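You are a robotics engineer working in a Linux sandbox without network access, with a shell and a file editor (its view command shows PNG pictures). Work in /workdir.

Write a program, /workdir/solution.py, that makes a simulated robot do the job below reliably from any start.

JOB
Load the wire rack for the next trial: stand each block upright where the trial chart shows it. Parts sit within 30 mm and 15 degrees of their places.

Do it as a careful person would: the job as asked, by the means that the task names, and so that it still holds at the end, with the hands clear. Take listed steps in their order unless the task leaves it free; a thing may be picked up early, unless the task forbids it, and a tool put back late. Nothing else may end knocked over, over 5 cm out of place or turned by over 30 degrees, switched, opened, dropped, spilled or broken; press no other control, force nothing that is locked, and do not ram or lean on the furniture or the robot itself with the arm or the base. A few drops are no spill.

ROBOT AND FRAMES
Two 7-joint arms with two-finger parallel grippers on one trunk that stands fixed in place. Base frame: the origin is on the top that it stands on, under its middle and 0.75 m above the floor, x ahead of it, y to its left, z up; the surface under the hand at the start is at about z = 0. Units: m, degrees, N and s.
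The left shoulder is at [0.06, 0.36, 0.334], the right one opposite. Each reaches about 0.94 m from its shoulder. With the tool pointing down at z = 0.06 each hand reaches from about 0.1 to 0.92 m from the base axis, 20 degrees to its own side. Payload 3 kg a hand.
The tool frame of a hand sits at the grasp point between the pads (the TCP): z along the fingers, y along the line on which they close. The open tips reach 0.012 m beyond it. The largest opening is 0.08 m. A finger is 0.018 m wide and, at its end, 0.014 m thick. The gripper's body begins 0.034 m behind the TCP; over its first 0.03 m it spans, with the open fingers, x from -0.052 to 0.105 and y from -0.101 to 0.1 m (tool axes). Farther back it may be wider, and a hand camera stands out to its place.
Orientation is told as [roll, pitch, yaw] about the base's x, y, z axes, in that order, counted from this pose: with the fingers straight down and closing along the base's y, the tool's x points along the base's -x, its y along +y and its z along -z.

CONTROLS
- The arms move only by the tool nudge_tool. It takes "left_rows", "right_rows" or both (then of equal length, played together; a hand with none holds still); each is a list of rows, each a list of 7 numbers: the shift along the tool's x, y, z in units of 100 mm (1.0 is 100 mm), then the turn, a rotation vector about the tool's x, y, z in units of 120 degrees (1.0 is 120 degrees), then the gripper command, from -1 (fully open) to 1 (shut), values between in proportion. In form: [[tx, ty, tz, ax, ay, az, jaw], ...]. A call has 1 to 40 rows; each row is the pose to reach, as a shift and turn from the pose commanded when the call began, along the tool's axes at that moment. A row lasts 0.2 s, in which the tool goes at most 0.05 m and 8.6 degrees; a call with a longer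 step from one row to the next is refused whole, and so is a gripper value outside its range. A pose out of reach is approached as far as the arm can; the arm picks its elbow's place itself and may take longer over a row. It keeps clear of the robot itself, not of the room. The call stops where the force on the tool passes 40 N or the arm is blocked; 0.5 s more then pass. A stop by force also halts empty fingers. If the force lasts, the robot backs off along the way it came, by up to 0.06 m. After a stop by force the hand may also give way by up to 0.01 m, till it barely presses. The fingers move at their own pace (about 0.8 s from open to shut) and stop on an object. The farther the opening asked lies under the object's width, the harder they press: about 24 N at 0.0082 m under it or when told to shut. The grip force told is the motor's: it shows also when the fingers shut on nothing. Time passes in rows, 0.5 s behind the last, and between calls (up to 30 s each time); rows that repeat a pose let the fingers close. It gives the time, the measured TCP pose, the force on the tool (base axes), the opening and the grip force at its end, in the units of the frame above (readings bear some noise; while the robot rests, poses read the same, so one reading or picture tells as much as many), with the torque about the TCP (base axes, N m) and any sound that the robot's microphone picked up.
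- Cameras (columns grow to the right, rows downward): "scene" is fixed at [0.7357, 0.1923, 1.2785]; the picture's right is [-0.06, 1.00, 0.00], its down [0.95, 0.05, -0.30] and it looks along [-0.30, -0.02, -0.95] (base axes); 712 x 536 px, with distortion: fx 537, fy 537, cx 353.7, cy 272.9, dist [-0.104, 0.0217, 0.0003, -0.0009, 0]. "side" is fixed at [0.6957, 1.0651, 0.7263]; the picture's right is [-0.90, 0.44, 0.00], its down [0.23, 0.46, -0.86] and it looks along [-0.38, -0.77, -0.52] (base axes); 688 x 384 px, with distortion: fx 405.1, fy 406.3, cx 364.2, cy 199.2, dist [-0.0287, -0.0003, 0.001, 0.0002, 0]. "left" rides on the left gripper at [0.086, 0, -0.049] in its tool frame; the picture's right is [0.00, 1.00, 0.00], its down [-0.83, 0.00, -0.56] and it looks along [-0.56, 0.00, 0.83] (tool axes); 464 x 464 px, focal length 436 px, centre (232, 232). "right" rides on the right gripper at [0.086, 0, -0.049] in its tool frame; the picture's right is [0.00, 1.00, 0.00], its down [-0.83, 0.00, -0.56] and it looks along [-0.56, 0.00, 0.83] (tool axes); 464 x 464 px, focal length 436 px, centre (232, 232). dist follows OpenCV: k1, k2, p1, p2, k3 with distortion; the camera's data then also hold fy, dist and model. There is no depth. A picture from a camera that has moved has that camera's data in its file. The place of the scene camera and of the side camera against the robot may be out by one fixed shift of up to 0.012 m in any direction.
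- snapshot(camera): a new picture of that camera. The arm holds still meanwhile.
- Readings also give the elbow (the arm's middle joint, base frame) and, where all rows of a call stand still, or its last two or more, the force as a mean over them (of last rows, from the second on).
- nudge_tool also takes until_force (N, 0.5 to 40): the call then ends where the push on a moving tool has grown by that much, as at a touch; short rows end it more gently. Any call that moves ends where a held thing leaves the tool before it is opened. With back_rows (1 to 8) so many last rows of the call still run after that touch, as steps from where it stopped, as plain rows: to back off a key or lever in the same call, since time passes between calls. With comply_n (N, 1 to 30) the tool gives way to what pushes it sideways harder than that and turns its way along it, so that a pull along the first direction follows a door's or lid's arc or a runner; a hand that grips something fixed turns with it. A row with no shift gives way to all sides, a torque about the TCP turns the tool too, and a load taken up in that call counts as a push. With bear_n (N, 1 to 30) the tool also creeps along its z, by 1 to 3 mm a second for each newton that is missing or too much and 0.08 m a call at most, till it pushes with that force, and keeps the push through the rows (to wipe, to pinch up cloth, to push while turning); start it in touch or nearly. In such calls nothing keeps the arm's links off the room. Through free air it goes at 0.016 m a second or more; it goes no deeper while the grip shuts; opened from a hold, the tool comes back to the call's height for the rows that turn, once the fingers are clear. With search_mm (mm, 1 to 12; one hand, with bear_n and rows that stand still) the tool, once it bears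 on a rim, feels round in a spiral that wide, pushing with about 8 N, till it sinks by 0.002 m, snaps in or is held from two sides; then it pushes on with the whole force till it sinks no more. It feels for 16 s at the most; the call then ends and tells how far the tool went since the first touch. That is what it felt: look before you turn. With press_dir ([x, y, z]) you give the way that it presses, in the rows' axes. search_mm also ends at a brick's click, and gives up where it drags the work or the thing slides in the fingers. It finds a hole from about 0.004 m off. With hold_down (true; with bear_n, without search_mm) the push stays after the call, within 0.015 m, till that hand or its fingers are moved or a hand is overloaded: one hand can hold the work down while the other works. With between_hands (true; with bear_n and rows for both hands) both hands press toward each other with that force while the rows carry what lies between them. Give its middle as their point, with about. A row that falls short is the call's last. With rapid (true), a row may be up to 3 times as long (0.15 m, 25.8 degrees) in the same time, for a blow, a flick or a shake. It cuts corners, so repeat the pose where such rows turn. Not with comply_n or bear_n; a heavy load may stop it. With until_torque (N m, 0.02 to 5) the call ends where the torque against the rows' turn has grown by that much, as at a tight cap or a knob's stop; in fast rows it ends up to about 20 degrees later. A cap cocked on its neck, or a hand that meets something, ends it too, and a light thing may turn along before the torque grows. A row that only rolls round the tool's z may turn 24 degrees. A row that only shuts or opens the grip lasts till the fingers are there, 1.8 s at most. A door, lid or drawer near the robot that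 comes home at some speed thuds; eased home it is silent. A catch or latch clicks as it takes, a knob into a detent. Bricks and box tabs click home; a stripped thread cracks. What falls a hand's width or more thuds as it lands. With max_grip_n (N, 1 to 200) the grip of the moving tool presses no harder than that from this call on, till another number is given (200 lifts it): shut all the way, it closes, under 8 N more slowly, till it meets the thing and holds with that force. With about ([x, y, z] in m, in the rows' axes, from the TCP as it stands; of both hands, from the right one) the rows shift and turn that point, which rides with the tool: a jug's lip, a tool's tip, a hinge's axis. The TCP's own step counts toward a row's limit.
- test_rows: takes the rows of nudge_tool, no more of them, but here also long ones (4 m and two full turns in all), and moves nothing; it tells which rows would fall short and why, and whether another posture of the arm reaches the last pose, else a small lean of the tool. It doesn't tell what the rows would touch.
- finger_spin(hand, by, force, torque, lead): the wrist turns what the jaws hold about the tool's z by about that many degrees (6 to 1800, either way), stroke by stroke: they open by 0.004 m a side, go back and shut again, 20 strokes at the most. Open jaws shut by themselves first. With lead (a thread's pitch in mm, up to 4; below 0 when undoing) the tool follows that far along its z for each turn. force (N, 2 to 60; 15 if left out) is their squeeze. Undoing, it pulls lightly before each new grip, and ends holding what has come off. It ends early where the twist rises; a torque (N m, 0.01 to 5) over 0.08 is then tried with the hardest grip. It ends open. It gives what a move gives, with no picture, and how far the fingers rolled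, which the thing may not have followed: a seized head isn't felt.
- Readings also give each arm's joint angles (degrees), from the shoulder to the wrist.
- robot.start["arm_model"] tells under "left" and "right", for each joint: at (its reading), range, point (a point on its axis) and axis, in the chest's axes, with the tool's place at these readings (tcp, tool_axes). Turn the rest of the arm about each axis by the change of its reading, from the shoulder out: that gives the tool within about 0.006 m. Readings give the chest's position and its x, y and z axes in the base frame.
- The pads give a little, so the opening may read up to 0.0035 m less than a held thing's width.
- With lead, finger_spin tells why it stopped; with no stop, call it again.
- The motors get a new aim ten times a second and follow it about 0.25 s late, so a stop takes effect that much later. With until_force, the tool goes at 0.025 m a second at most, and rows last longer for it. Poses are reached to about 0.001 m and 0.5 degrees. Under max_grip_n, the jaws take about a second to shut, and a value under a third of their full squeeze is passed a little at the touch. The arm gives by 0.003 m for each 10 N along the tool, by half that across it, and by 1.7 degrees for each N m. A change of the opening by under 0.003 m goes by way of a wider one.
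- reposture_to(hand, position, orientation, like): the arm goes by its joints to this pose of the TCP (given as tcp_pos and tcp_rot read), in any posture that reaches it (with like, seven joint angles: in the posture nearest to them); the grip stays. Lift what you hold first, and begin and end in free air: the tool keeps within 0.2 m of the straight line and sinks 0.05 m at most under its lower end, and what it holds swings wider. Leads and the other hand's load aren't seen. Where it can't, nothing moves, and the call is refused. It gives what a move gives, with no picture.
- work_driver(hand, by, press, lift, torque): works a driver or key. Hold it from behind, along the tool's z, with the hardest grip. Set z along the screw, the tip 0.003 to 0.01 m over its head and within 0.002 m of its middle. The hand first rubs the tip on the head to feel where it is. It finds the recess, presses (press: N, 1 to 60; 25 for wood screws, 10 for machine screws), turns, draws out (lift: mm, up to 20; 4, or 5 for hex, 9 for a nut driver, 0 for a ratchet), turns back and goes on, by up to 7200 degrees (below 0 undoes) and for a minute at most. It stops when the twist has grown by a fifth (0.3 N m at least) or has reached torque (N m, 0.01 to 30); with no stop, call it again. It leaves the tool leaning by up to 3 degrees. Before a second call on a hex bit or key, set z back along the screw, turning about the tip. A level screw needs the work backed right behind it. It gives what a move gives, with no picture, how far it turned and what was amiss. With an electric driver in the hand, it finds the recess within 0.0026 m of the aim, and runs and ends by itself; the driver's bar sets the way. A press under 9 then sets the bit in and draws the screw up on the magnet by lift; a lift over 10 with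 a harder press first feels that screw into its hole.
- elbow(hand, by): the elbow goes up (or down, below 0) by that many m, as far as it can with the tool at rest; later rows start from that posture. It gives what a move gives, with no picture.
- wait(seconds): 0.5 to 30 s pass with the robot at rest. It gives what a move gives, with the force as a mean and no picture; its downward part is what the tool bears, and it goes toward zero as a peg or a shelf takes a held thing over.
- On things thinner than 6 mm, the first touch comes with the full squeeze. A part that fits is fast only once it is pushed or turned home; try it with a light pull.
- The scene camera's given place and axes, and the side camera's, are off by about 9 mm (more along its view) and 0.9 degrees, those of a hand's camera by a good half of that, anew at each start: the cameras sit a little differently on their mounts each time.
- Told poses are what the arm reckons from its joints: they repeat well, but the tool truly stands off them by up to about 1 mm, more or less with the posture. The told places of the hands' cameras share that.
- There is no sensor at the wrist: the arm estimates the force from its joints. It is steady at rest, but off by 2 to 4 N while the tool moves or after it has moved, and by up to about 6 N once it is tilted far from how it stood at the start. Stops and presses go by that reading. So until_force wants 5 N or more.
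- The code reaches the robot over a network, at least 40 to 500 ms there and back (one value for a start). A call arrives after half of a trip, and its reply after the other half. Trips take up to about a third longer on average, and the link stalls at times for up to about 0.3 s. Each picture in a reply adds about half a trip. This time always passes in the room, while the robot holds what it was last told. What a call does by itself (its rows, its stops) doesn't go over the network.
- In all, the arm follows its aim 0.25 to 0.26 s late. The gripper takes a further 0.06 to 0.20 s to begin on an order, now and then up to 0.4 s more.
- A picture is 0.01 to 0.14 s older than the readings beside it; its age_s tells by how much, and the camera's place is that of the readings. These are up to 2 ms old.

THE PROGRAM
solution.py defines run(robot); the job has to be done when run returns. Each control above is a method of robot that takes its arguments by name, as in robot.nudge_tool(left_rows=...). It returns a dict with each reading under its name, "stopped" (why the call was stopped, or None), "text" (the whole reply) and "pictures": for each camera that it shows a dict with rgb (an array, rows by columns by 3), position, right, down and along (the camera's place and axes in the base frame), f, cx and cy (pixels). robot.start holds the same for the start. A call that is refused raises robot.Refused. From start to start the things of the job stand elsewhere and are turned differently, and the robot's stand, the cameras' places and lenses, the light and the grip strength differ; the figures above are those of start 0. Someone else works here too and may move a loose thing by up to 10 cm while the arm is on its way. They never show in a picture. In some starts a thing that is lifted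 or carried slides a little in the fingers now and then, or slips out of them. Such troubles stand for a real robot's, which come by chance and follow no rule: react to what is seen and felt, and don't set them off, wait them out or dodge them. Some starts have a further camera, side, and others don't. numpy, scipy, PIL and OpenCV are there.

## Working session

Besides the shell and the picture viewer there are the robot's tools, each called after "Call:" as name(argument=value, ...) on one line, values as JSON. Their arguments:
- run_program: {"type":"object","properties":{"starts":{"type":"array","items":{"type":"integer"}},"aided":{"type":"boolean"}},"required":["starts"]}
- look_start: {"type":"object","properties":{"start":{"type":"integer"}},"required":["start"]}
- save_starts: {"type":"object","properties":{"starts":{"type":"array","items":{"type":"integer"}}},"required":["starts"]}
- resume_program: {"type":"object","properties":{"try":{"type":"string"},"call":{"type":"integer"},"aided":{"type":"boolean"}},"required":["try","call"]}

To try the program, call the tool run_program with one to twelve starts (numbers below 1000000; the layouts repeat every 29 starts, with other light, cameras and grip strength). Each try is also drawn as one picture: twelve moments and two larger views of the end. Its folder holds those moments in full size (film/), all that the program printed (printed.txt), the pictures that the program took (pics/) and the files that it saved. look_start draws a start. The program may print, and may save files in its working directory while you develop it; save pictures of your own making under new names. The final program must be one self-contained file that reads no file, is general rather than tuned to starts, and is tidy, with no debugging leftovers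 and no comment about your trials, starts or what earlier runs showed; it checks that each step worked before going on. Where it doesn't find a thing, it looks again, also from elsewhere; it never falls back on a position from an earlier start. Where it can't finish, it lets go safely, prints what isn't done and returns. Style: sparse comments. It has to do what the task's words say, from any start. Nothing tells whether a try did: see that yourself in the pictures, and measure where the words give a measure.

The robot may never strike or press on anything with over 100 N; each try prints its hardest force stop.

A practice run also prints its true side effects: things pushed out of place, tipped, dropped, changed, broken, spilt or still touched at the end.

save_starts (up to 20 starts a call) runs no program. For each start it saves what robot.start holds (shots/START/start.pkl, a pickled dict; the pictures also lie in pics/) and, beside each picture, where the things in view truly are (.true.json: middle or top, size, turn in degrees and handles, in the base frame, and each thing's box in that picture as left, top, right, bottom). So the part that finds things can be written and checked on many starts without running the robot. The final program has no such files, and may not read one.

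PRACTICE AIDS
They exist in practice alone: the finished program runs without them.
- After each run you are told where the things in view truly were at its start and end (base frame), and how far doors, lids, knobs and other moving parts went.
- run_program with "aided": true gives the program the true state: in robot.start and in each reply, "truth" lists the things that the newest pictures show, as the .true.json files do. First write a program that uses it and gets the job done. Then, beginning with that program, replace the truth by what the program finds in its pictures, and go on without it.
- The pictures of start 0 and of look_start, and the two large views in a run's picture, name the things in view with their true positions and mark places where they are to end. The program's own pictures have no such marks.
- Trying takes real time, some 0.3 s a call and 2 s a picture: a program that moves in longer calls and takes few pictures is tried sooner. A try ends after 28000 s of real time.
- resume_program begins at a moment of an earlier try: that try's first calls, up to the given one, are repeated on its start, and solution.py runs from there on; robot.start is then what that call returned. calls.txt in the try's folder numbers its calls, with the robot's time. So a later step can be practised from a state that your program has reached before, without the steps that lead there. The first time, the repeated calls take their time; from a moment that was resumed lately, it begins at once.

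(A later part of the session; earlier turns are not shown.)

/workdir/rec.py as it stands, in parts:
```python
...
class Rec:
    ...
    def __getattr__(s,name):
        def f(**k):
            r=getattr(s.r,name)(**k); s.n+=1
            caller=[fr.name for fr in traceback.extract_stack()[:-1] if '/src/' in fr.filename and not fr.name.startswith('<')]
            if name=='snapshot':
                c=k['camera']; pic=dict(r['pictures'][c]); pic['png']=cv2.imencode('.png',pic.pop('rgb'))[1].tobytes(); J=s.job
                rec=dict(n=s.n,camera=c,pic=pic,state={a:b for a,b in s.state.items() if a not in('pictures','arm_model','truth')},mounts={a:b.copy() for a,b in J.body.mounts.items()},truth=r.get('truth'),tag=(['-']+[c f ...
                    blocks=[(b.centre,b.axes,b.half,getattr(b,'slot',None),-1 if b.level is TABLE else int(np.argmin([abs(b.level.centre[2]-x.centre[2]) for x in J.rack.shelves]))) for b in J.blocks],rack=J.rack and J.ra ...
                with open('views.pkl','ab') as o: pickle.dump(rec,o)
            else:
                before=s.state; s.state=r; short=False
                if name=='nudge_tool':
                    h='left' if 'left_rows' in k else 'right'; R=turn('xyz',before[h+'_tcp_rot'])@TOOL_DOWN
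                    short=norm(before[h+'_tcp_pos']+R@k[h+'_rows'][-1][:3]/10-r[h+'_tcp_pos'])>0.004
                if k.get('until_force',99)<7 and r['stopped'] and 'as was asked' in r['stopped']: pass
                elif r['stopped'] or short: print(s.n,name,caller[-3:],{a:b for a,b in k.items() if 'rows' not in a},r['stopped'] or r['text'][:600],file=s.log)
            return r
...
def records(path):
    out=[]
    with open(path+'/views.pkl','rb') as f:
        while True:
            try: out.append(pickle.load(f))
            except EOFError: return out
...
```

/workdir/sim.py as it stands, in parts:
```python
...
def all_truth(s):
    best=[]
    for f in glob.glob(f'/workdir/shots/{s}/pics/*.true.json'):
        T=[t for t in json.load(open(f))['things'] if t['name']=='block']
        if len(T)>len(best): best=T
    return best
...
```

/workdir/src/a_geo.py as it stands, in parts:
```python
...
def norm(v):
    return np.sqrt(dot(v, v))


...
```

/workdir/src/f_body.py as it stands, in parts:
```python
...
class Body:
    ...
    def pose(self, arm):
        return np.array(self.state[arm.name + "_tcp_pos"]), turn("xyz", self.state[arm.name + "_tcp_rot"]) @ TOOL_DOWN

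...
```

```bash
cd /workdir; for s in 44 13; do echo "#### $s"; grep -v '  down' runs/013_start$s/log.txt | cut -c1-210| sed 's/ price [0-9.]* from//; s/ cpu.*//'; done
```

```text
#### 44
99 t256 == 2l lean 0 [ 0.308 -0.158  0.051]
123 t320 == 5l lean 57 [0.154 0.448 0.053]
143 t373 == 6l lean 61 [0.351 0.365 0.051]
153 nudge_tool ['back_out', 'move', 'command'] {} stopped in row 21 (left hand): the held thing left the tool; the commanded pose is now the measured one
155 t404   !! The block for place 3 of the middle shelf: it has left the hand
156 t407 review [array([0.3384, 0.4759, 0.05  ])]
181 t463  reviewed 12 [0, 1, 3, 4, 6, 7, 8, 9, 10, 11] [0.524 0.2   0.5  ]
182 t476 == 1r lean 25 staging [0.243 0.352 0.051]
194 nudge_tool ['travel', 'move', 'command'] {} stopped in row 11 (right hand): the held thing left the tool; the commanded pose is now the measured one
194 t505   !! The block for place 2 of the top shelf: stopped in row 11 (right hand): the held thing left the tool; the commanded pose is now the measured one
195 t507 review [array([0.2889, 0.2429, 0.05  ])]
197 nudge_tool ['travel', 'move', 'command'] {} time_s: 514.6
left_tcp_pos: [0.3215, 0.5173, 0.6601]
left_tcp_rot: [0.4, -0.3, 29.8]
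left_force: [-0.7, 1.3, 0.4]
left_ft_torque: [-0.18, 0.07, 0.04]
left_finger_gap: 0.08
left_finger_force: 0.1
left_joint angles: [21.9, -41.1, -25.0, 99.9, -18.7, 117.2, 23.6]
left_elbow: [-0.0671, 0.449, 0.621]
right_tcp_pos: [0.2571, -0.5189, 0.6639]
right_tcp_rot: [-0.4, -0.1, -0.2]
right_force: [1.0, -1.5, 1.9]
right_ft_torque: [0.18, 0.05, 0.06]
right_finger_gap: 0.0796
right_finger_force: 0.0
right_joint angles: [-7.0, -43.2, -13.4, 104.1, -10.7, 117.7, -21.7]
right_elbow: [-0.099, -0.3599, 0.619]
right 
213 t540   gone 11 [0.339 0.19  0.052]
223 t571  reviewed 12 [0, 1, 2, 3, 4, 6, 7, 8, 9, 10, 11] [0.524 0.201 0.375]
223 t571 == 2r lean 25 [0.512 0.146 0.468]
228 t583   gone 2 [0.512 0.146 0.468]
229 t586   !! The block for place 3 of the top shelf: it is not where it was
230 t587 review [array([0.5124, 0.1457, 0.05  ])]
249 t630  reviewed 12 [0, 1, 3, 4, 6, 7, 8, 9, 10, 11] [0.525 0.202 0.375]
249 t630 == 10l lean 0 staging [0.389 0.287 0.051]
269 t680 == 1l lean 57 [0.312 0.29  0.027]
285 nudge_tool ['travel', 'move', 'command'] {} stopped in row 10 (left hand): the held thing left the tool; the commanded pose is now the measured one
285 t713   !! The block for place 2 of the top shelf: stopped in row 10 (left hand): the held thing left the tool; the commanded pose is now the measured one
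286 t716 review [array([0.382 , 0.2554, 0.05  ])]
303 t741  reviewed 12 [0, 1, 3, 4, 6, 7, 8, 9, 10, 11] [0.524 0.201 0.625]
303 t741 == 3l lean 25 [0.5   0.521 0.051]
314 nudge_tool ['back_out', 'move', 'command'] {} stopped in row 11 (left hand): the held thing left the tool; the commanded pose is now the measured one
316 t782   !! The block for place 4 of the top shelf: it has left the hand
317 t785 review [array([0.5315, 0.6256, 0.05  ])]
336 t826  reviewed 12 [0, 1, 3, 4, 6, 7, 8, 9, 10, 11] [0.524 0.2   0.5  ]
336 t826 == 3l lean 25 [0.503 0.543 0.051]
355 t881 == 8r lean 53 [ 0.184 -0.095  0.051]
374 t944 == 9l lean 57 [0.263 0.597 0.05 ]
406 t1034 == 0r lean 0 staging [0.116 0.045 0.051]
432 t1098 == 0l lean 0 [ 0.219 -0.089  0.051]
453 t1150 == 4r lean 0 staging [ 0.314 -0.022  0.051]
465 nudge_tool ['travel', 'move', 'command'] {} stopped in row 9 (right hand): the held thing left the tool; the commanded pose is now the measured one
465 t1179   !! The block for place 1 of the middle shelf: stopped in row 9 (right hand): the held thing left the tool; the commanded pose is now the measured one
466 t1181 review [array([ 0.28  , -0.0909,  0.05  ])]
487 t1228  reviewed 12 [1, 4, 6, 7, 10, 11] [0.524 0.2   0.5  ]
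488 nudge_tool ['travel', 'move', 'command'] {} time_s: 1240.0
left_tcp_pos: [0.2642, 0.5216, 0.6578]
left_tcp_rot: [-0.2, 0.5, 29.7]
left_force: [-0.5, 0.9, 0.0]
left_ft_torque: [-0.06, -0.15, 0.09]
left_finger_gap: 0.0666
left_finger_force: 0.0
left_joint angles: [21.4, -49.2, -23.2, 103.4, -20.1, 122.0, 24.6]
left_elbow: [-0.105, 0.4601, 0.598]
right_tcp_pos: [0.3169, -0.5196, 0.661]
right_tcp_rot: [0.0, -0.1, -30.3]
right_force: [-2.6, -4.1, 1.0]
right_ft_torque: [0.57, -0.1, -0.08]
right_finger_gap: 0.0798
right_finger_force: 0.1
right_joint angles: [3.7, -37.1, -18.0, 100.5, -11.8, 114.7, 14.5]
right_elbow: [-0.066, -0.3938, 0.6329]
l
488 t1240 == 11r lean 57 staging [0.344 0.126 0.026]
510 t1301 == 6l lean 70 staging [0.402 0.571 0.027]
529 t1343 == 6l lean 57 [0.419 0.554 0.051]
542 nudge_tool ['travel', 'move', 'command'] {} stopped in row 12 (left hand): the held thing left the tool; the commanded pose is now the measured one
542 t1378   !! The block for place 3 of the middle shelf: stopped in row 12 (left hand): the held thing left the tool; the commanded pose is now the measured one
543 t1380 review [array([0.3652, 0.2352, 0.05  ])]
607 t1532  reviewed 12 [1, 4, 6, 7, 10, 11] [0.524 0.2   0.625]
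607 t1532 == 4l lean 0 staging [ 0.292 -0.061  0.05 ]
618 nudge_tool ['travel', 'move', 'command'] {} stopped in row 6 (left hand): the held thing left the tool; the commanded pose is now the measured one
618 t1568   !! The block for place 1 of the middle shelf: stopped in row 6 (left hand): the held thing left the tool; the commanded pose is now the measured one
619 t1570 review [array([ 0.2462, -0.0164,  0.05  ])]
638 t1610  reviewed 12 [1, 2, 4, 6, 7, 10, 11] [0.524 0.2   0.5  ]
638 t1610 == 2l lean 0 [0.508 0.147 0.466]
641 t1618   gone 2 [0.508 0.147 0.466]
642 t1620   !! The block for place 3 of the top shelf: it is not where it was
643 t1621 review [array([0.5079, 0.147 , 0.05  ])]
667 t1673  reviewed 12 [1, 4, 6, 7, 10, 11] [0.524 0.201 0.375]
668 t1684 == 11r lean 0 staging [0.226 0.147 0.051]
681 t1713   !! The block for place 4 of the bottom shelf: it has left the hand
682 t1715 review [array([0.1994, 0.1272, 0.05  ])]
697 t1750   gone 4 [ 0.26  -0.021  0.05 ]
703 t1768  reviewed 12 [1, 4, 6, 7, 10, 11] [0.524 0.2   0.625]
706 t1780 == 4r lean 0 staging [ 0.258 -0.036  0.05 ]
724 t1819 == 11r lean 57 staging [0.296 0.075 0.028]
742 t1863 == 4r lean 0 staging [ 0.303 -0.083  0.051]
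761 t1915 review
771 t1938  reviewed 12 [1, 2, 4, 6, 7, 10, 11] [0.524 0.2   0.625]
771 t1938 == 2l lean 0 [0.512 0.146 0.468]
789 t1978 review
797 t1993  reviewed 12 [1, 4, 6, 7, 10, 11] [0.524 0.201 0.375]
797 t1993 review
805 t2012  reviewed 12 [1, 4, 6, 7, 10, 11] [0.524 0.2   0.5  ]
805 t2012 review
813 t2028  reviewed 12 [1, 4, 6, 7, 10, 11] [0.524 0.201 0.25 ]
#### 13
92 t200 == 7l lean 57 [0.47  0.027 0.268]
101 t225 == 7l lean 57 [0.471 0.019 0.268]
106 t232 == 0l lean 25 [0.207 0.114 0.051]
126 t281 == 1r lean 25 [0.198 0.271 0.05 ]
150 nudge_tool ['travel', 'move', 'command'] {} time_s: 330.8
left_tcp_pos: [0.3212, 0.5206, 0.6588]
left_tcp_rot: [-0.3, -0.1, 29.6]
left_force: [-0.1, -1.4, -1.1]
left_ft_torque: [0.13, 0.11, -0.02]
left_finger_gap: 0.0668
left_finger_force: 0.2
left_joint angles: [-84.6, -40.9, 25.2, 99.9, 18.6, 117.1, -26.7]
left_elbow: [0.0811, 0.207, 0.6221]
right_tcp_pos: [0.3157, -0.52, 0.6609]
right_tcp_rot: [0.0, 0.2, -30.5]
right_force: [-0.8, 0.0, 0.3]
right_ft_torque: [0.12, 0.01, 0.03]
right_finger_gap: 0.0668
right_finger_force: 0.1
right_joint angles: [39.5, -47.8, -29.8, 98.5, -25.6, 122.6, 34.4]
right_elbow: [-0.0571, -0.51, 0.5989]
right 
150 t331 == 2l lean 0 [ 0.209 -0.209  0.051]
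172 t375 == 4l lean 57 [ 0.254 -0.353  0.049]
192 t421 == 3l lean 25 staging [0.561 0.386 0.051]
212 t464 == 3r lean 25 [0.366 0.391 0.051]
231 t505 == 10r lean 0 staging [0.339 0.073 0.051]
251 t556 == 10l lean 61 [0.184 0.203 0.05 ]
270 t599   !! The block for place 3 of the bottom shelf: no way found
284 t629 review [array([0.3267, 0.053 , 0.05  ])]
299 t651  reviewed 12 [5, 6, 7, 8, 9, 10, 11] [0.524 0.051 0.75 ]
299 t651 == 7l lean 61 [0.472 0.028 0.269]
319 t693 == 5l lean 57 [0.24  0.454 0.052]
340 t753 == 10r lean 57 [ 0.396 -0.485  0.051]
374 t848 == 6r lean 0 staging [0.373 0.174 0.052]
398 t900 == 6r lean 57 [ 0.38  -0.448  0.051]
425 t962 == 8l lean 0 staging [ 0.363 -0.062  0.052]
444 t1003 == 8l lean 57 [ 0.207 -0.07   0.051]
449 t1013   gone 8 [ 0.206 -0.072  0.051]
450 t1016   !! The block for place 1 of the bottom shelf: it is not where it was
451 t1017 review [array([ 0.2064, -0.0723,  0.05  ])]
515 t1148  reviewed 12 [8, 9, 11] [ 0.522  0.053 -0.125]
515 t1148 == 11r lean 57 [ 0.346 -0.18   0.052]
553 t1232 == 9l lean 0 staging [0.362 0.265 0.049]
577 t1278 == 9l lean 57 [ 0.315 -0.106  0.05 ]
597 t1325 == 8l lean 0 staging [ 0.208 -0.07   0.051]
620 nudge_tool ['travel', 'move', 'command'] {} time_s: 1374.8
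left_tcp_pos: [0.323, 0.5168, 0.6622]
left_tcp_rot: [0.3, 0.3, -30.1]
left_force: [-0.9, -0.4, -1.3]
left_ft_torque: [0.16, -0.14, 0.15]
left_finger_gap: 0.0668
left_finger_force: 0.0
left_joint angles: [-48.4, -34.0, 9.5, 100.2, 5.4, 113.1, -68.5]
left_elbow: [-0.0018, 0.269, 0.6422]
right_tcp_pos: [0.3213, -0.5201, 0.6615]
right_tcp_rot: [0.3, 0.2, 30.0]
right_force: [-1.7, 0.1, -2.0]
right_ft_torque: [-0.01, -0.11, 0.03]
right_finger_gap: 0.0707
right_finger_force: 0.0
right_joint angles: [79.5, 45.9, -150.1, 98.0, 24.6, 121.7, -95.3]
right_elbow: [0.1329, -0.193, 0.605]
left
620 t1375 == 8l lean 61 [0.258 0.02  0.051]
643 t1425 review
654 t1448  reviewed 12 [] [0.524 0.052 0.375]
```

```bash
cd /workdir; sed -i "s/r\['stopped'\] or r\['text'\]\[:600\]/(r['stopped'] or [l for l in r['text'].split('\\\\n') if 'reach' in l or 'short' in l] or 'short')[:110]/" rec.py; sed -i 's/-k\[h+._rows.\]\[-1\]\[:3\]XX//; s/r\[h+._tcp_pos.\])>0.004/r[h+"_tcp_pos"])>0.006/' rec.py; cat > t24.py <<'E'
from rec import *
for run in sys.argv[1:]:
    R=records(run); print('==',run); base=None
    for i,r in enumerate(R):
        if not r['hand']: continue
        v=Body(Fake); v.state=r['state']; p,Rt=v.pose(v.arms[r['camera']])
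        held=[t for t in r['truth'] if t['name']=='block' and norm(np.array(t['centre'])-p)<0.07]
        if r['hand']=='shut': base=held and (np.array(held[0]['centre'])-p)@Rt; w=r['state'][r['camera']+'_finger_gap']
        elif len(base) and held:
            d=((np.array(held[0]['centre'])-p)@Rt-base)*1000
            if norm(d)>2: print(r['n'],r['hand'],'slide',d.round(1),held[0]['tilt'],w,r['state'][r['camera']+'_finger_gap'])
E
python t24.py runs/013*; python - <<'E'
from sim import *
for n in (0,7): print([tuple(np.round(np.array(t['size'])*1000).astype(int).tolist()) for t in all_truth(n)])
print(all_truth(0)[0])
E
```

```text
== runs/013_start13
== runs/013_start44
== runs/013_start59
== runs/013_start61
[(55, 55, 103), (55, 55, 103), (55, 55, 103), (55, 55, 103), (56, 58, 100), (58, 57, 107), (55, 52, 105), (58, 59, 108), (55, 55, 103), (56, 53, 99), (54, 54, 101), (59, 51, 104)]
[(55, 55, 103), (55, 55, 103), (55, 55, 103), (55, 55, 103), (56, 58, 100), (58, 57, 107), (55, 52, 105), (58, 59, 108), (55, 55, 103), (56, 53, 99), (54, 54, 101), (59, 51, 104)]
{'name': 'block', 'centre': [0.359, 0.031, 0.052], 'size': [0.055, 0.055, 0.103], 'yaw': 130.0, 'tilt': 0, 'foot_top_z': [0.0, 0.103], 'box': [308, 186, 330, 225]}
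```

View /workdir/runs/013_start44/film.png

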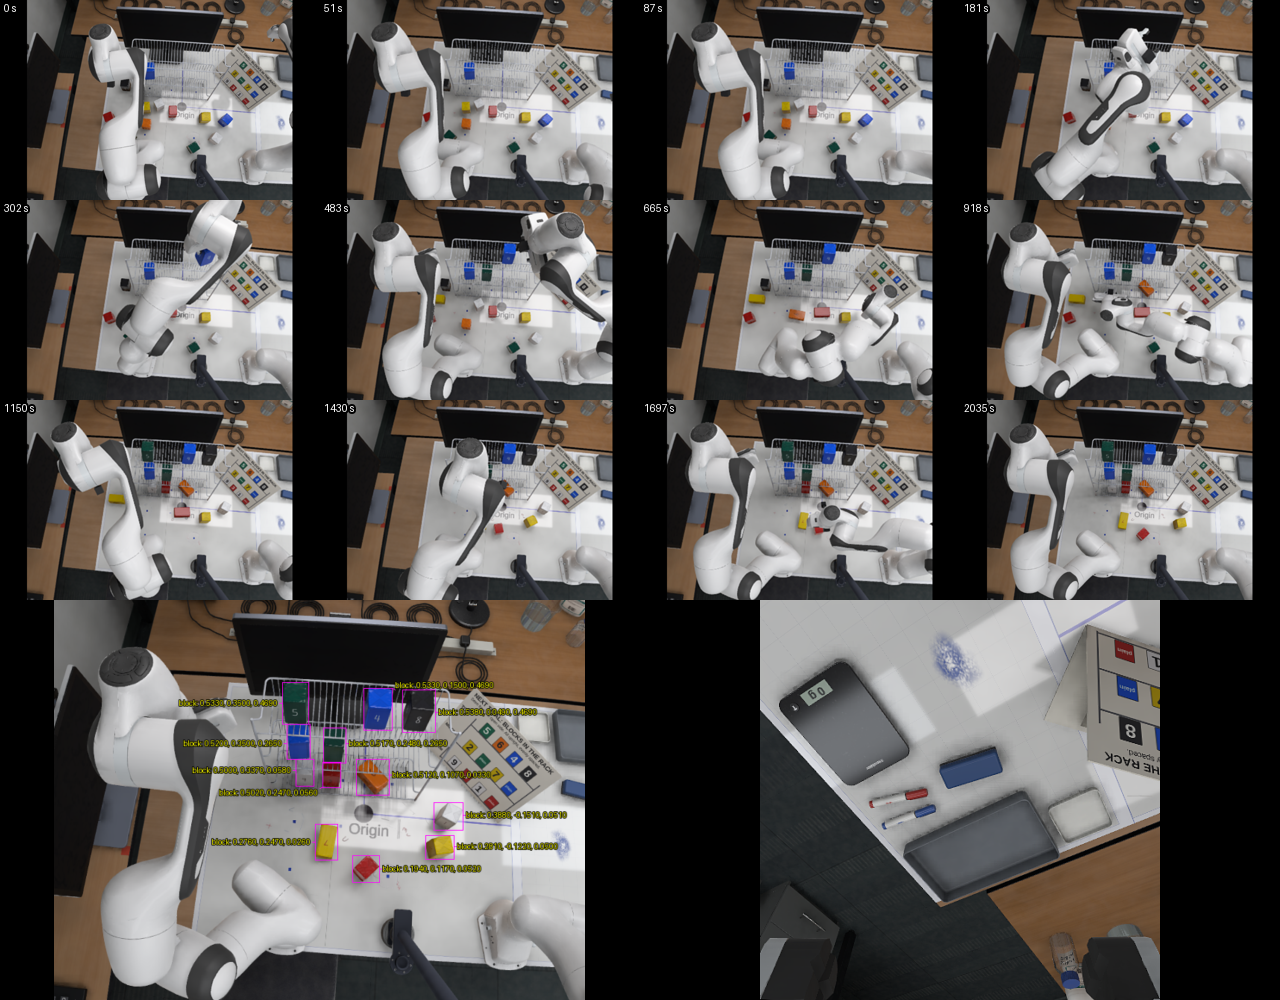

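```bash
cd /workdir && wc -l src/*.py && cat src/a_geo.py src/b_arm.py
```

```text
  146 src/a_geo.py
  142 src/b_arm.py
  283 src/c_see.py
  141 src/d_rack.py
   97 src/d_read.py
  309 src/e_plan.py
  104 src/f_body.py
  266 src/g_bench.py
  340 src/h_job.py
 1828 total
"""Loads the wire rack with the blocks as the trial chart shows them."""
import itertools
from collections import Counter
from contextlib import suppress

import cv2
import numpy as np
from scipy.ndimage import map_coordinates
from scipy.optimize import linear_sum_assignment
from scipy.spatial.transform import Rotation

SIDES = ("left", "right")
UP = np.array([0.0, 0.0, 1.0])
TOOL_DOWN = np.diag([-1.0, 1.0, -1.0])
BLOCK_HALF = np.array([0.0275, 0.0275, 0.0515])
CORNERS = np.array(list(itertools.product((-1, 1), repeat=3)), float)
EDGES = np.array([(a, b) for a, b in itertools.combinations(range(8), 2) if a ^ b in (1, 2, 4)])
EDGE_SIDES = (CORNERS[EDGES[:, 0]] + CORNERS[EDGES[:, 1]]) / 2
RANDOM = np.random.default_rng(0)


# ---------------------------------------------------------------- geometry

def dot(a, b):
    return np.einsum("...i,...i->...", a, b)


def norm(v):
    return np.sqrt(dot(v, v))


def unit(v):
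    return v / (norm(v)[..., None] + 1e-12)


def turn(axes, degrees):
    return Rotation.from_euler(axes, degrees, degrees=True).as_matrix()


def from_rotvec(v):
    return Rotation.from_rotvec(v.reshape(-1, 3)).as_matrix().reshape(v.shape + (3,))


def to_rotvec(R):
    return Rotation.from_matrix(R.reshape(-1, 3, 3)).as_rotvec().reshape(R.shape[:-1])


def rotate(R, v):
    return np.einsum("...ij,...j->...i", R, v)


def inverse(R):
    return np.swapaxes(R, -1, -2)


def angle_between(a, b):
    return np.degrees(np.arccos(np.clip(dot(unit(a), unit(b)), -1, 1)))


def grid_points(low, high, step):
    return np.array(list(itertools.product(*(np.arange(a, b, step) for a, b in zip(low, high)))))


class Box:
    def __init__(self, centre, axes=np.eye(3), half=BLOCK_HALF):
        self.centre = np.array(centre, float)
        self.axes = np.array(axes, float)
        self.half = np.array(half, float)

    def corners(self):
        return self.world(CORNERS * self.half)

    def world(self, local):
        return self.centre + np.asarray(local) @ self.axes.T

    def local(self, world):
        return (np.asarray(world) - self.centre) @ self.axes

    def part(self, low, high):
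        low, high = np.array(low), np.array(high)
        return Box(self.world((low + high) / 2), self.axes, abs(high - low) / 2)

    def carried(self, p, R):
        """This box, given in a frame at (p, R), in the frame outside."""
        return Box(p + R @ self.centre, R @ self.axes, self.half)

    def seen_from(self, p, R):
        return Box((self.centre - p) @ R, R.T @ self.axes, self.half)

    def distance(self, points):
        beyond = abs(self.local(points)) - self.half
        return norm(np.maximum(beyond, 0)) + np.minimum(beyond.max(-1), 0)


TABLE = Box((0, 0, 0))


def span(low, high):
    return TABLE.part(low, high)


def in_sight(eyes, points, boxes, margin=0.002):
    """Whether the lines from eyes to points pass clear of some boxes."""
    free = np.ones(np.broadcast(eyes, points).shape[:-1], bool)
    for box in boxes:
        start = box.local(eyes)
        ray = box.local(points) - start + 1e-12
        ends = np.stack([(-box.half - margin - start) / ray, (box.half + margin - start) / ray])
        near, far = ends.min(0).max(-1), ends.max(0).min(-1)
        free &= (near > far) | (near > 1) | (far < 0)
    return free


def box_gap(c1, R1, h1, c2, R2, h2):
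    """Widest separating-axis gap between pairs of boxes; below 0 where they overlap."""
    R = inverse(R1) @ R2
    t = rotate(inverse(R1), c2 - c1)
    A = abs(R)
    gap = np.maximum((abs(t) - h1 - rotate(A, h2)).max(-1),
                     (abs(rotate(inverse(R), t)) - h2 - rotate(inverse(A), h1)).max(-1))
    i, j = [1, 2, 0], [2, 0, 1]
    reach = (h1[..., i, None] * A[..., j, :] + h1[..., j, None] * A[..., i, :]
             + h2[..., None, i] * A[..., j] + h2[..., None, j] * A[..., i])
    apart = abs(t[..., j, None] * R[..., i, :] - t[..., i, None] * R[..., j, :]) - reach
    length = np.sqrt(np.maximum(1 - R * R, 1e-4))
    return np.maximum(gap, np.where(length > 0.05, apart / length, -1).max((-1, -2)))


def gap_between(a, b):
    return float(box_gap(a.centre, a.axes, a.half, b.centre, b.axes, b.half))


def swept_gaps(parts, P, R, obstacles, enough=0.03):
    """The least gap between boxes that ride on the poses (P, R) and some obstacles, for each pose."""
    (c1, R1, h1), (c2, R2, h2) = ([np.array(v) for v in zip(*((b.centre, b.axes, b.half) for b in boxes))]
                                  for boxes in (parts, obstacles))
    shape, P, R = P.shape[:-1], P.reshape(-1, 3), R.reshape(-1, 3, 3)
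    centres = P[:, None] + rotate(R[:, None], c1)
    near = np.stack([box.distance(centres) for box in obstacles], -1) < norm(h1)[:, None] + enough
    pose, part, other = np.nonzero(near)
    gaps = np.full(len(P), enough)
    np.minimum.at(gaps, pose, box_gap(centres[pose, part], R[pose] @ R1[part], h1[part],
                                      c2[other], R2[other], h2[other]))
    return gaps.reshape(shape)


# ---------------------------------------------------------------- the robot's body

UPPER, FORE, CROOK, WRIST, TOOL = 0.316, 0.384, 0.0825, 0.088, 0.207
CHAIN = [(0, 0, 0), (0, -1, 0), (0, 1, UPPER), (CROOK, 1, 0), (-CROOK, -1, FORE), (0, 1, 0), (WRIST, 1, 0)]
# link, centre in that link's frame, radius
LINK_BALLS = np.array([
    (0, 0, -0.04, -0.08, 0.062), (1, 0, 0, 0.06, 0.068), (1, 0, 0, -0.06, 0.068), (1, 0, -0.08, 0.035, 0.066),
    (1, 0, -0.15, 0, 0.064), (2, 0, 0, -0.10, 0.062), (2, 0.035, 0.025, -0.055, 0.062), (2, 0.0825, 0.055, 0, 0.06),
    (3, 0, 0, 0.055, 0.06), (3, -0.04, 0.045, 0.03, 0.062), (3, -0.0825, 0.10, 0, 0.061),
    (4, 0, 0, -0.225, 0.06), (4, 0, 0.045, -0.18, 0.05), (4, 0, 0.075, -0.135, 0.038),
    (4, 0, 0.085, -0.09, 0.038), (4, 0, 0.088, -0.045, 0.042), (4, 0, 0.08, 0, 0.056),
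    (5, 0, 0, -0.02, 0.053), (5, 0, 0, 0.015, 0.052), (5, 0.045, 0.015, 0.005, 0.052),
    (5, 0.088, 0.05, 0, 0.05), (5, 0.088, 0.015, 0, 0.05), (5, 0.088, -0.015, 0, 0.048),
    (5, 0.088, -0.045, 0, 0.047), (5, 0.088, -0.075, 0, 0.046)])
BALL_LINKS, BALL_RADII = LINK_BALLS[:, 0].astype(int), LINK_BALLS[:, 4]
SHOULDER_BALLS, WRIST_BALLS = 5, 15
HAND_BALLS = np.array([(0, y, z, 0.031) for y in (-0.08, -0.04, 0, 0.04, 0.08) for z in (-0.052, -0.086)]
                      + [(0, y, z, 0.02) for y in (-0.046, 0.046) for z in (-0.002, -0.022)]
                      + [(-0.033, 0, -0.067, 0.031), (0.05, 0, -0.072, 0.026), (0.086, 0, -0.057, 0.029)])
HAND_BOXES = [span((-0.023, -0.101, -0.104), (0.023, 0.101, -0.034)),
              span((-0.052, -0.017, -0.088), (-0.02, 0.017, -0.047)),
              span((0.02, -0.014, -0.095), (0.06, 0.014, -0.055)),
              span((0.06, -0.016, -0.078), (0.106, 0.016, -0.038))]
STAND = [span((-0.11, -0.04, 0), (0.075, 0.04, 0.115)),
         Box((-0.125, 0, 0.52), turn("y", -17), (0.03, 0.022, 0.45))]
CAMERA_AT = np.array([0.086, 0, -0.049])
CAMERA_AXES = turn("y", -34.1) @ np.array([[0, -1, 0], [1, 0, 0], [0, 0, 1.0]])
OPEN = 0.08


def finger_boxes(opening):
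    return [span((-wide, s * opening / 2, start), (wide, s * (opening / 2 + thick), end)) for s in (-1, 1)
            for wide, thick, start, end in ((0.009, 0.015, -0.008, 0.012), (0.01, 0.021, -0.02, -0.008),
                                            (0.011, 0.026, -0.034, -0.02))]


class KeepOut(Box):
    """Part of the cylinder round an arm's column that the robot's own control keeps the hands out of."""


class Arm:
    """Kinematics of one arm. Postures are in radians, with the same signs for both arms."""

    def __init__(self, name, start):
        self.name = name
        self.side = 1 if name == "left" else -1
        model = start["arm_model"][name]
        self.shoulder = np.array(start["chest position"]) + model["point"][0]
        self.signs = np.array([-self.side, 1, -self.side, -1, -self.side, -1, -self.side])
        limits = self.posture(np.array(model["range"]).T)
        self.low, self.high = limits.min(0), limits.max(0)
        self.high[3], self.low[5] = np.radians([-30, 38])  # short of a straight elbow and a folded wrist
        self.ball_centres = LINK_BALLS[:, 1:4].copy()
        self.ball_centres[np.arange(len(LINK_BALLS)), np.where(BALL_LINKS % 2, 2, 1)] *= -self.side
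        self.boxes = HAND_BOXES + [span((-0.033, 0, -0.142), (0.033, self.side * 0.092, -0.104))]
        self.hand_balls = np.vstack([HAND_BALLS, (0, self.side * 0.064, -0.123, 0.038)])
        x, y, _ = self.shoulder
        self.column = [span((x - 0.07, y - 0.07, 0), (x + 0.07, y + 0.07, 0.15)),
                       span((x - 0.16, y - 0.098, 0), (x + 0.02, y + 0.098, 0.1)),
                       span((x - 0.055, y - 0.055, 0.15), (x + 0.055, y + 0.055, 0.21))]
        self.keep_out = [KeepOut((x, y, 0.105), turn("z", a), (0.102, 0.0273, 0.105)) for a in range(0, 180, 30)]

    def posture(self, reading):
        return np.radians(np.asarray(reading) * self.signs + [0, 0, 0, 0, 0, 180, 0])

    def frames(self, q):
        """Origins and axes of the seven links and the tool, for an array of postures."""
        origins, axes = np.empty(q.shape[:-1] + (8, 3)), np.empty(q.shape[:-1] + (8, 3, 3))
        (x, y, z), p = np.eye(3), self.shoulder
        cos, sin = np.cos(q)[..., None], np.sin(q)[..., None]
        for i, (ahead, twist, along) in enumerate(CHAIN):
            if twist:
                y, z = twist * z, -twist * y
            if ahead or along:
                p = p + ahead * x + along * z
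            x, y = cos[..., i, :] * x + sin[..., i, :] * y, cos[..., i, :] * y - sin[..., i, :] * x
            origins[..., i, :], axes[..., i, :, 0], axes[..., i, :, 1], axes[..., i, :, 2] = p, x, y, z
        origins[..., 7, :], axes[..., 7, :, :] = p + TOOL * z, axes[..., 6, :, :] * (-1, -1, 1)
        return origins, axes

    def tool(self, q):
        origins, axes = self.frames(q)
        return origins[..., 7, :], axes[..., 7, :, :]

    def elbow_height(self, q):
        return self.frames(q)[0][..., 3, 2]

    def balls(self, origins, axes):
        return np.concatenate([origins[..., k, None, :] + self.ball_centres[BALL_LINKS == k] @ inverse(axes[..., k, :, :])
                               for k in range(6)], -2)

    def hand(self, opening):
        return self.boxes + finger_boxes(opening)

    def slack(self, q):
        return (np.minimum(q - self.low, self.high - q) * (1, 1, 1, 2.5, 1, 1.3, 1)).min(-1)

    def postures(self, p, R, count=60):
        """Every way to hold the tool at a pose, sampled along the last joint."""
        q7 = np.linspace(self.low[6], self.high[6], count)
        x6, y6 = np.outer(np.sin(q7), R[:, 1]) - np.outer(np.cos(q7), R[:, 0]), -R[:, 2]
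        z6 = np.cross(x6, y6)
        V = p - TOOL * R[:, 2] - WRIST * x6 - self.shoulder
        a, b = np.hypot(UPPER, CROOK), np.hypot(FORE, CROOK)
        found = []
        with np.errstate(invalid="ignore"):
            q4 = (np.arccos((a * a + b * b - dot(V, V)) / (2 * a * b)) - np.pi
                  - np.arctan(CROOK / UPPER) - np.arctan(CROOK / FORE))
            c, s = np.cos(q4)[:, None], np.sin(q4)[:, None]
            vx, vy = CROOK * (c - 1) + UPPER * s, FORE - CROOK * s + UPPER * c
            for branch in (1, -1):
                q6 = np.arctan2(dot(V, x6), V @ y6) + branch * np.arccos(vy[:, 0] / np.hypot(dot(V, x6), V @ y6))
                y4 = np.sin(q6)[:, None] * x6 + np.cos(q6)[:, None] * y6
                x4 = (V - vy * y4) / vx
                z4 = np.cross(x4, y4)
                x3, z3 = c * x4 - s * y4, s * x4 + c * y4
                found += [np.stack([np.arctan2(m * z3[:, 1], m * z3[:, 0]), m * np.arccos(z3[:, 2]),
                                    np.arctan2(-m * z4[:, 2], -m * x3[:, 2]), q4,
                                    np.arctan2(dot(z6, x4), dot(z6, z4)), q6 % (2 * np.pi), q7], -1) for m in (1, -1)]
            found = np.concatenate(found)
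            return found[self.slack(found) > 0]

    def step(self, q, p, R, wish=0):
        """The least change of the joints toward a pose, as the arm's own control takes it, and the tool's miss."""
        origins, axes = self.frames(q)
        z = axes[:, :7, :, 2]
        J = np.concatenate([np.cross(z, origins[:, 7:] - origins[:, :7]), z], -1)
        twist = R @ inverse(axes[:, 7])
        miss = np.concatenate([p - origins[:, 7], (twist - inverse(twist))[:, [2, 0, 1], [1, 2, 0]] / 2], -1)
        wish = np.broadcast_to(wish, q.shape)
        push = np.linalg.solve(inverse(J) @ J + 1e-6 * np.eye(6), (miss - rotate(inverse(J), wish))[..., None])
        return q + wish + rotate(J, push[..., 0])

    def follow(self, q, P, R):
        """The postures along tool paths (paths by steps), and where the joints would have to jump."""
        track = [q]
        for t in range(P.shape[1]):
            track.append(self.step(self.step(track[-1], P[:, t], R[:, t]), P[:, t], R[:, t]))
        track = np.stack(track, 1)
        return track[:, 1:], abs(np.diff(track, axis=1)).max(-1) > 0.24
```

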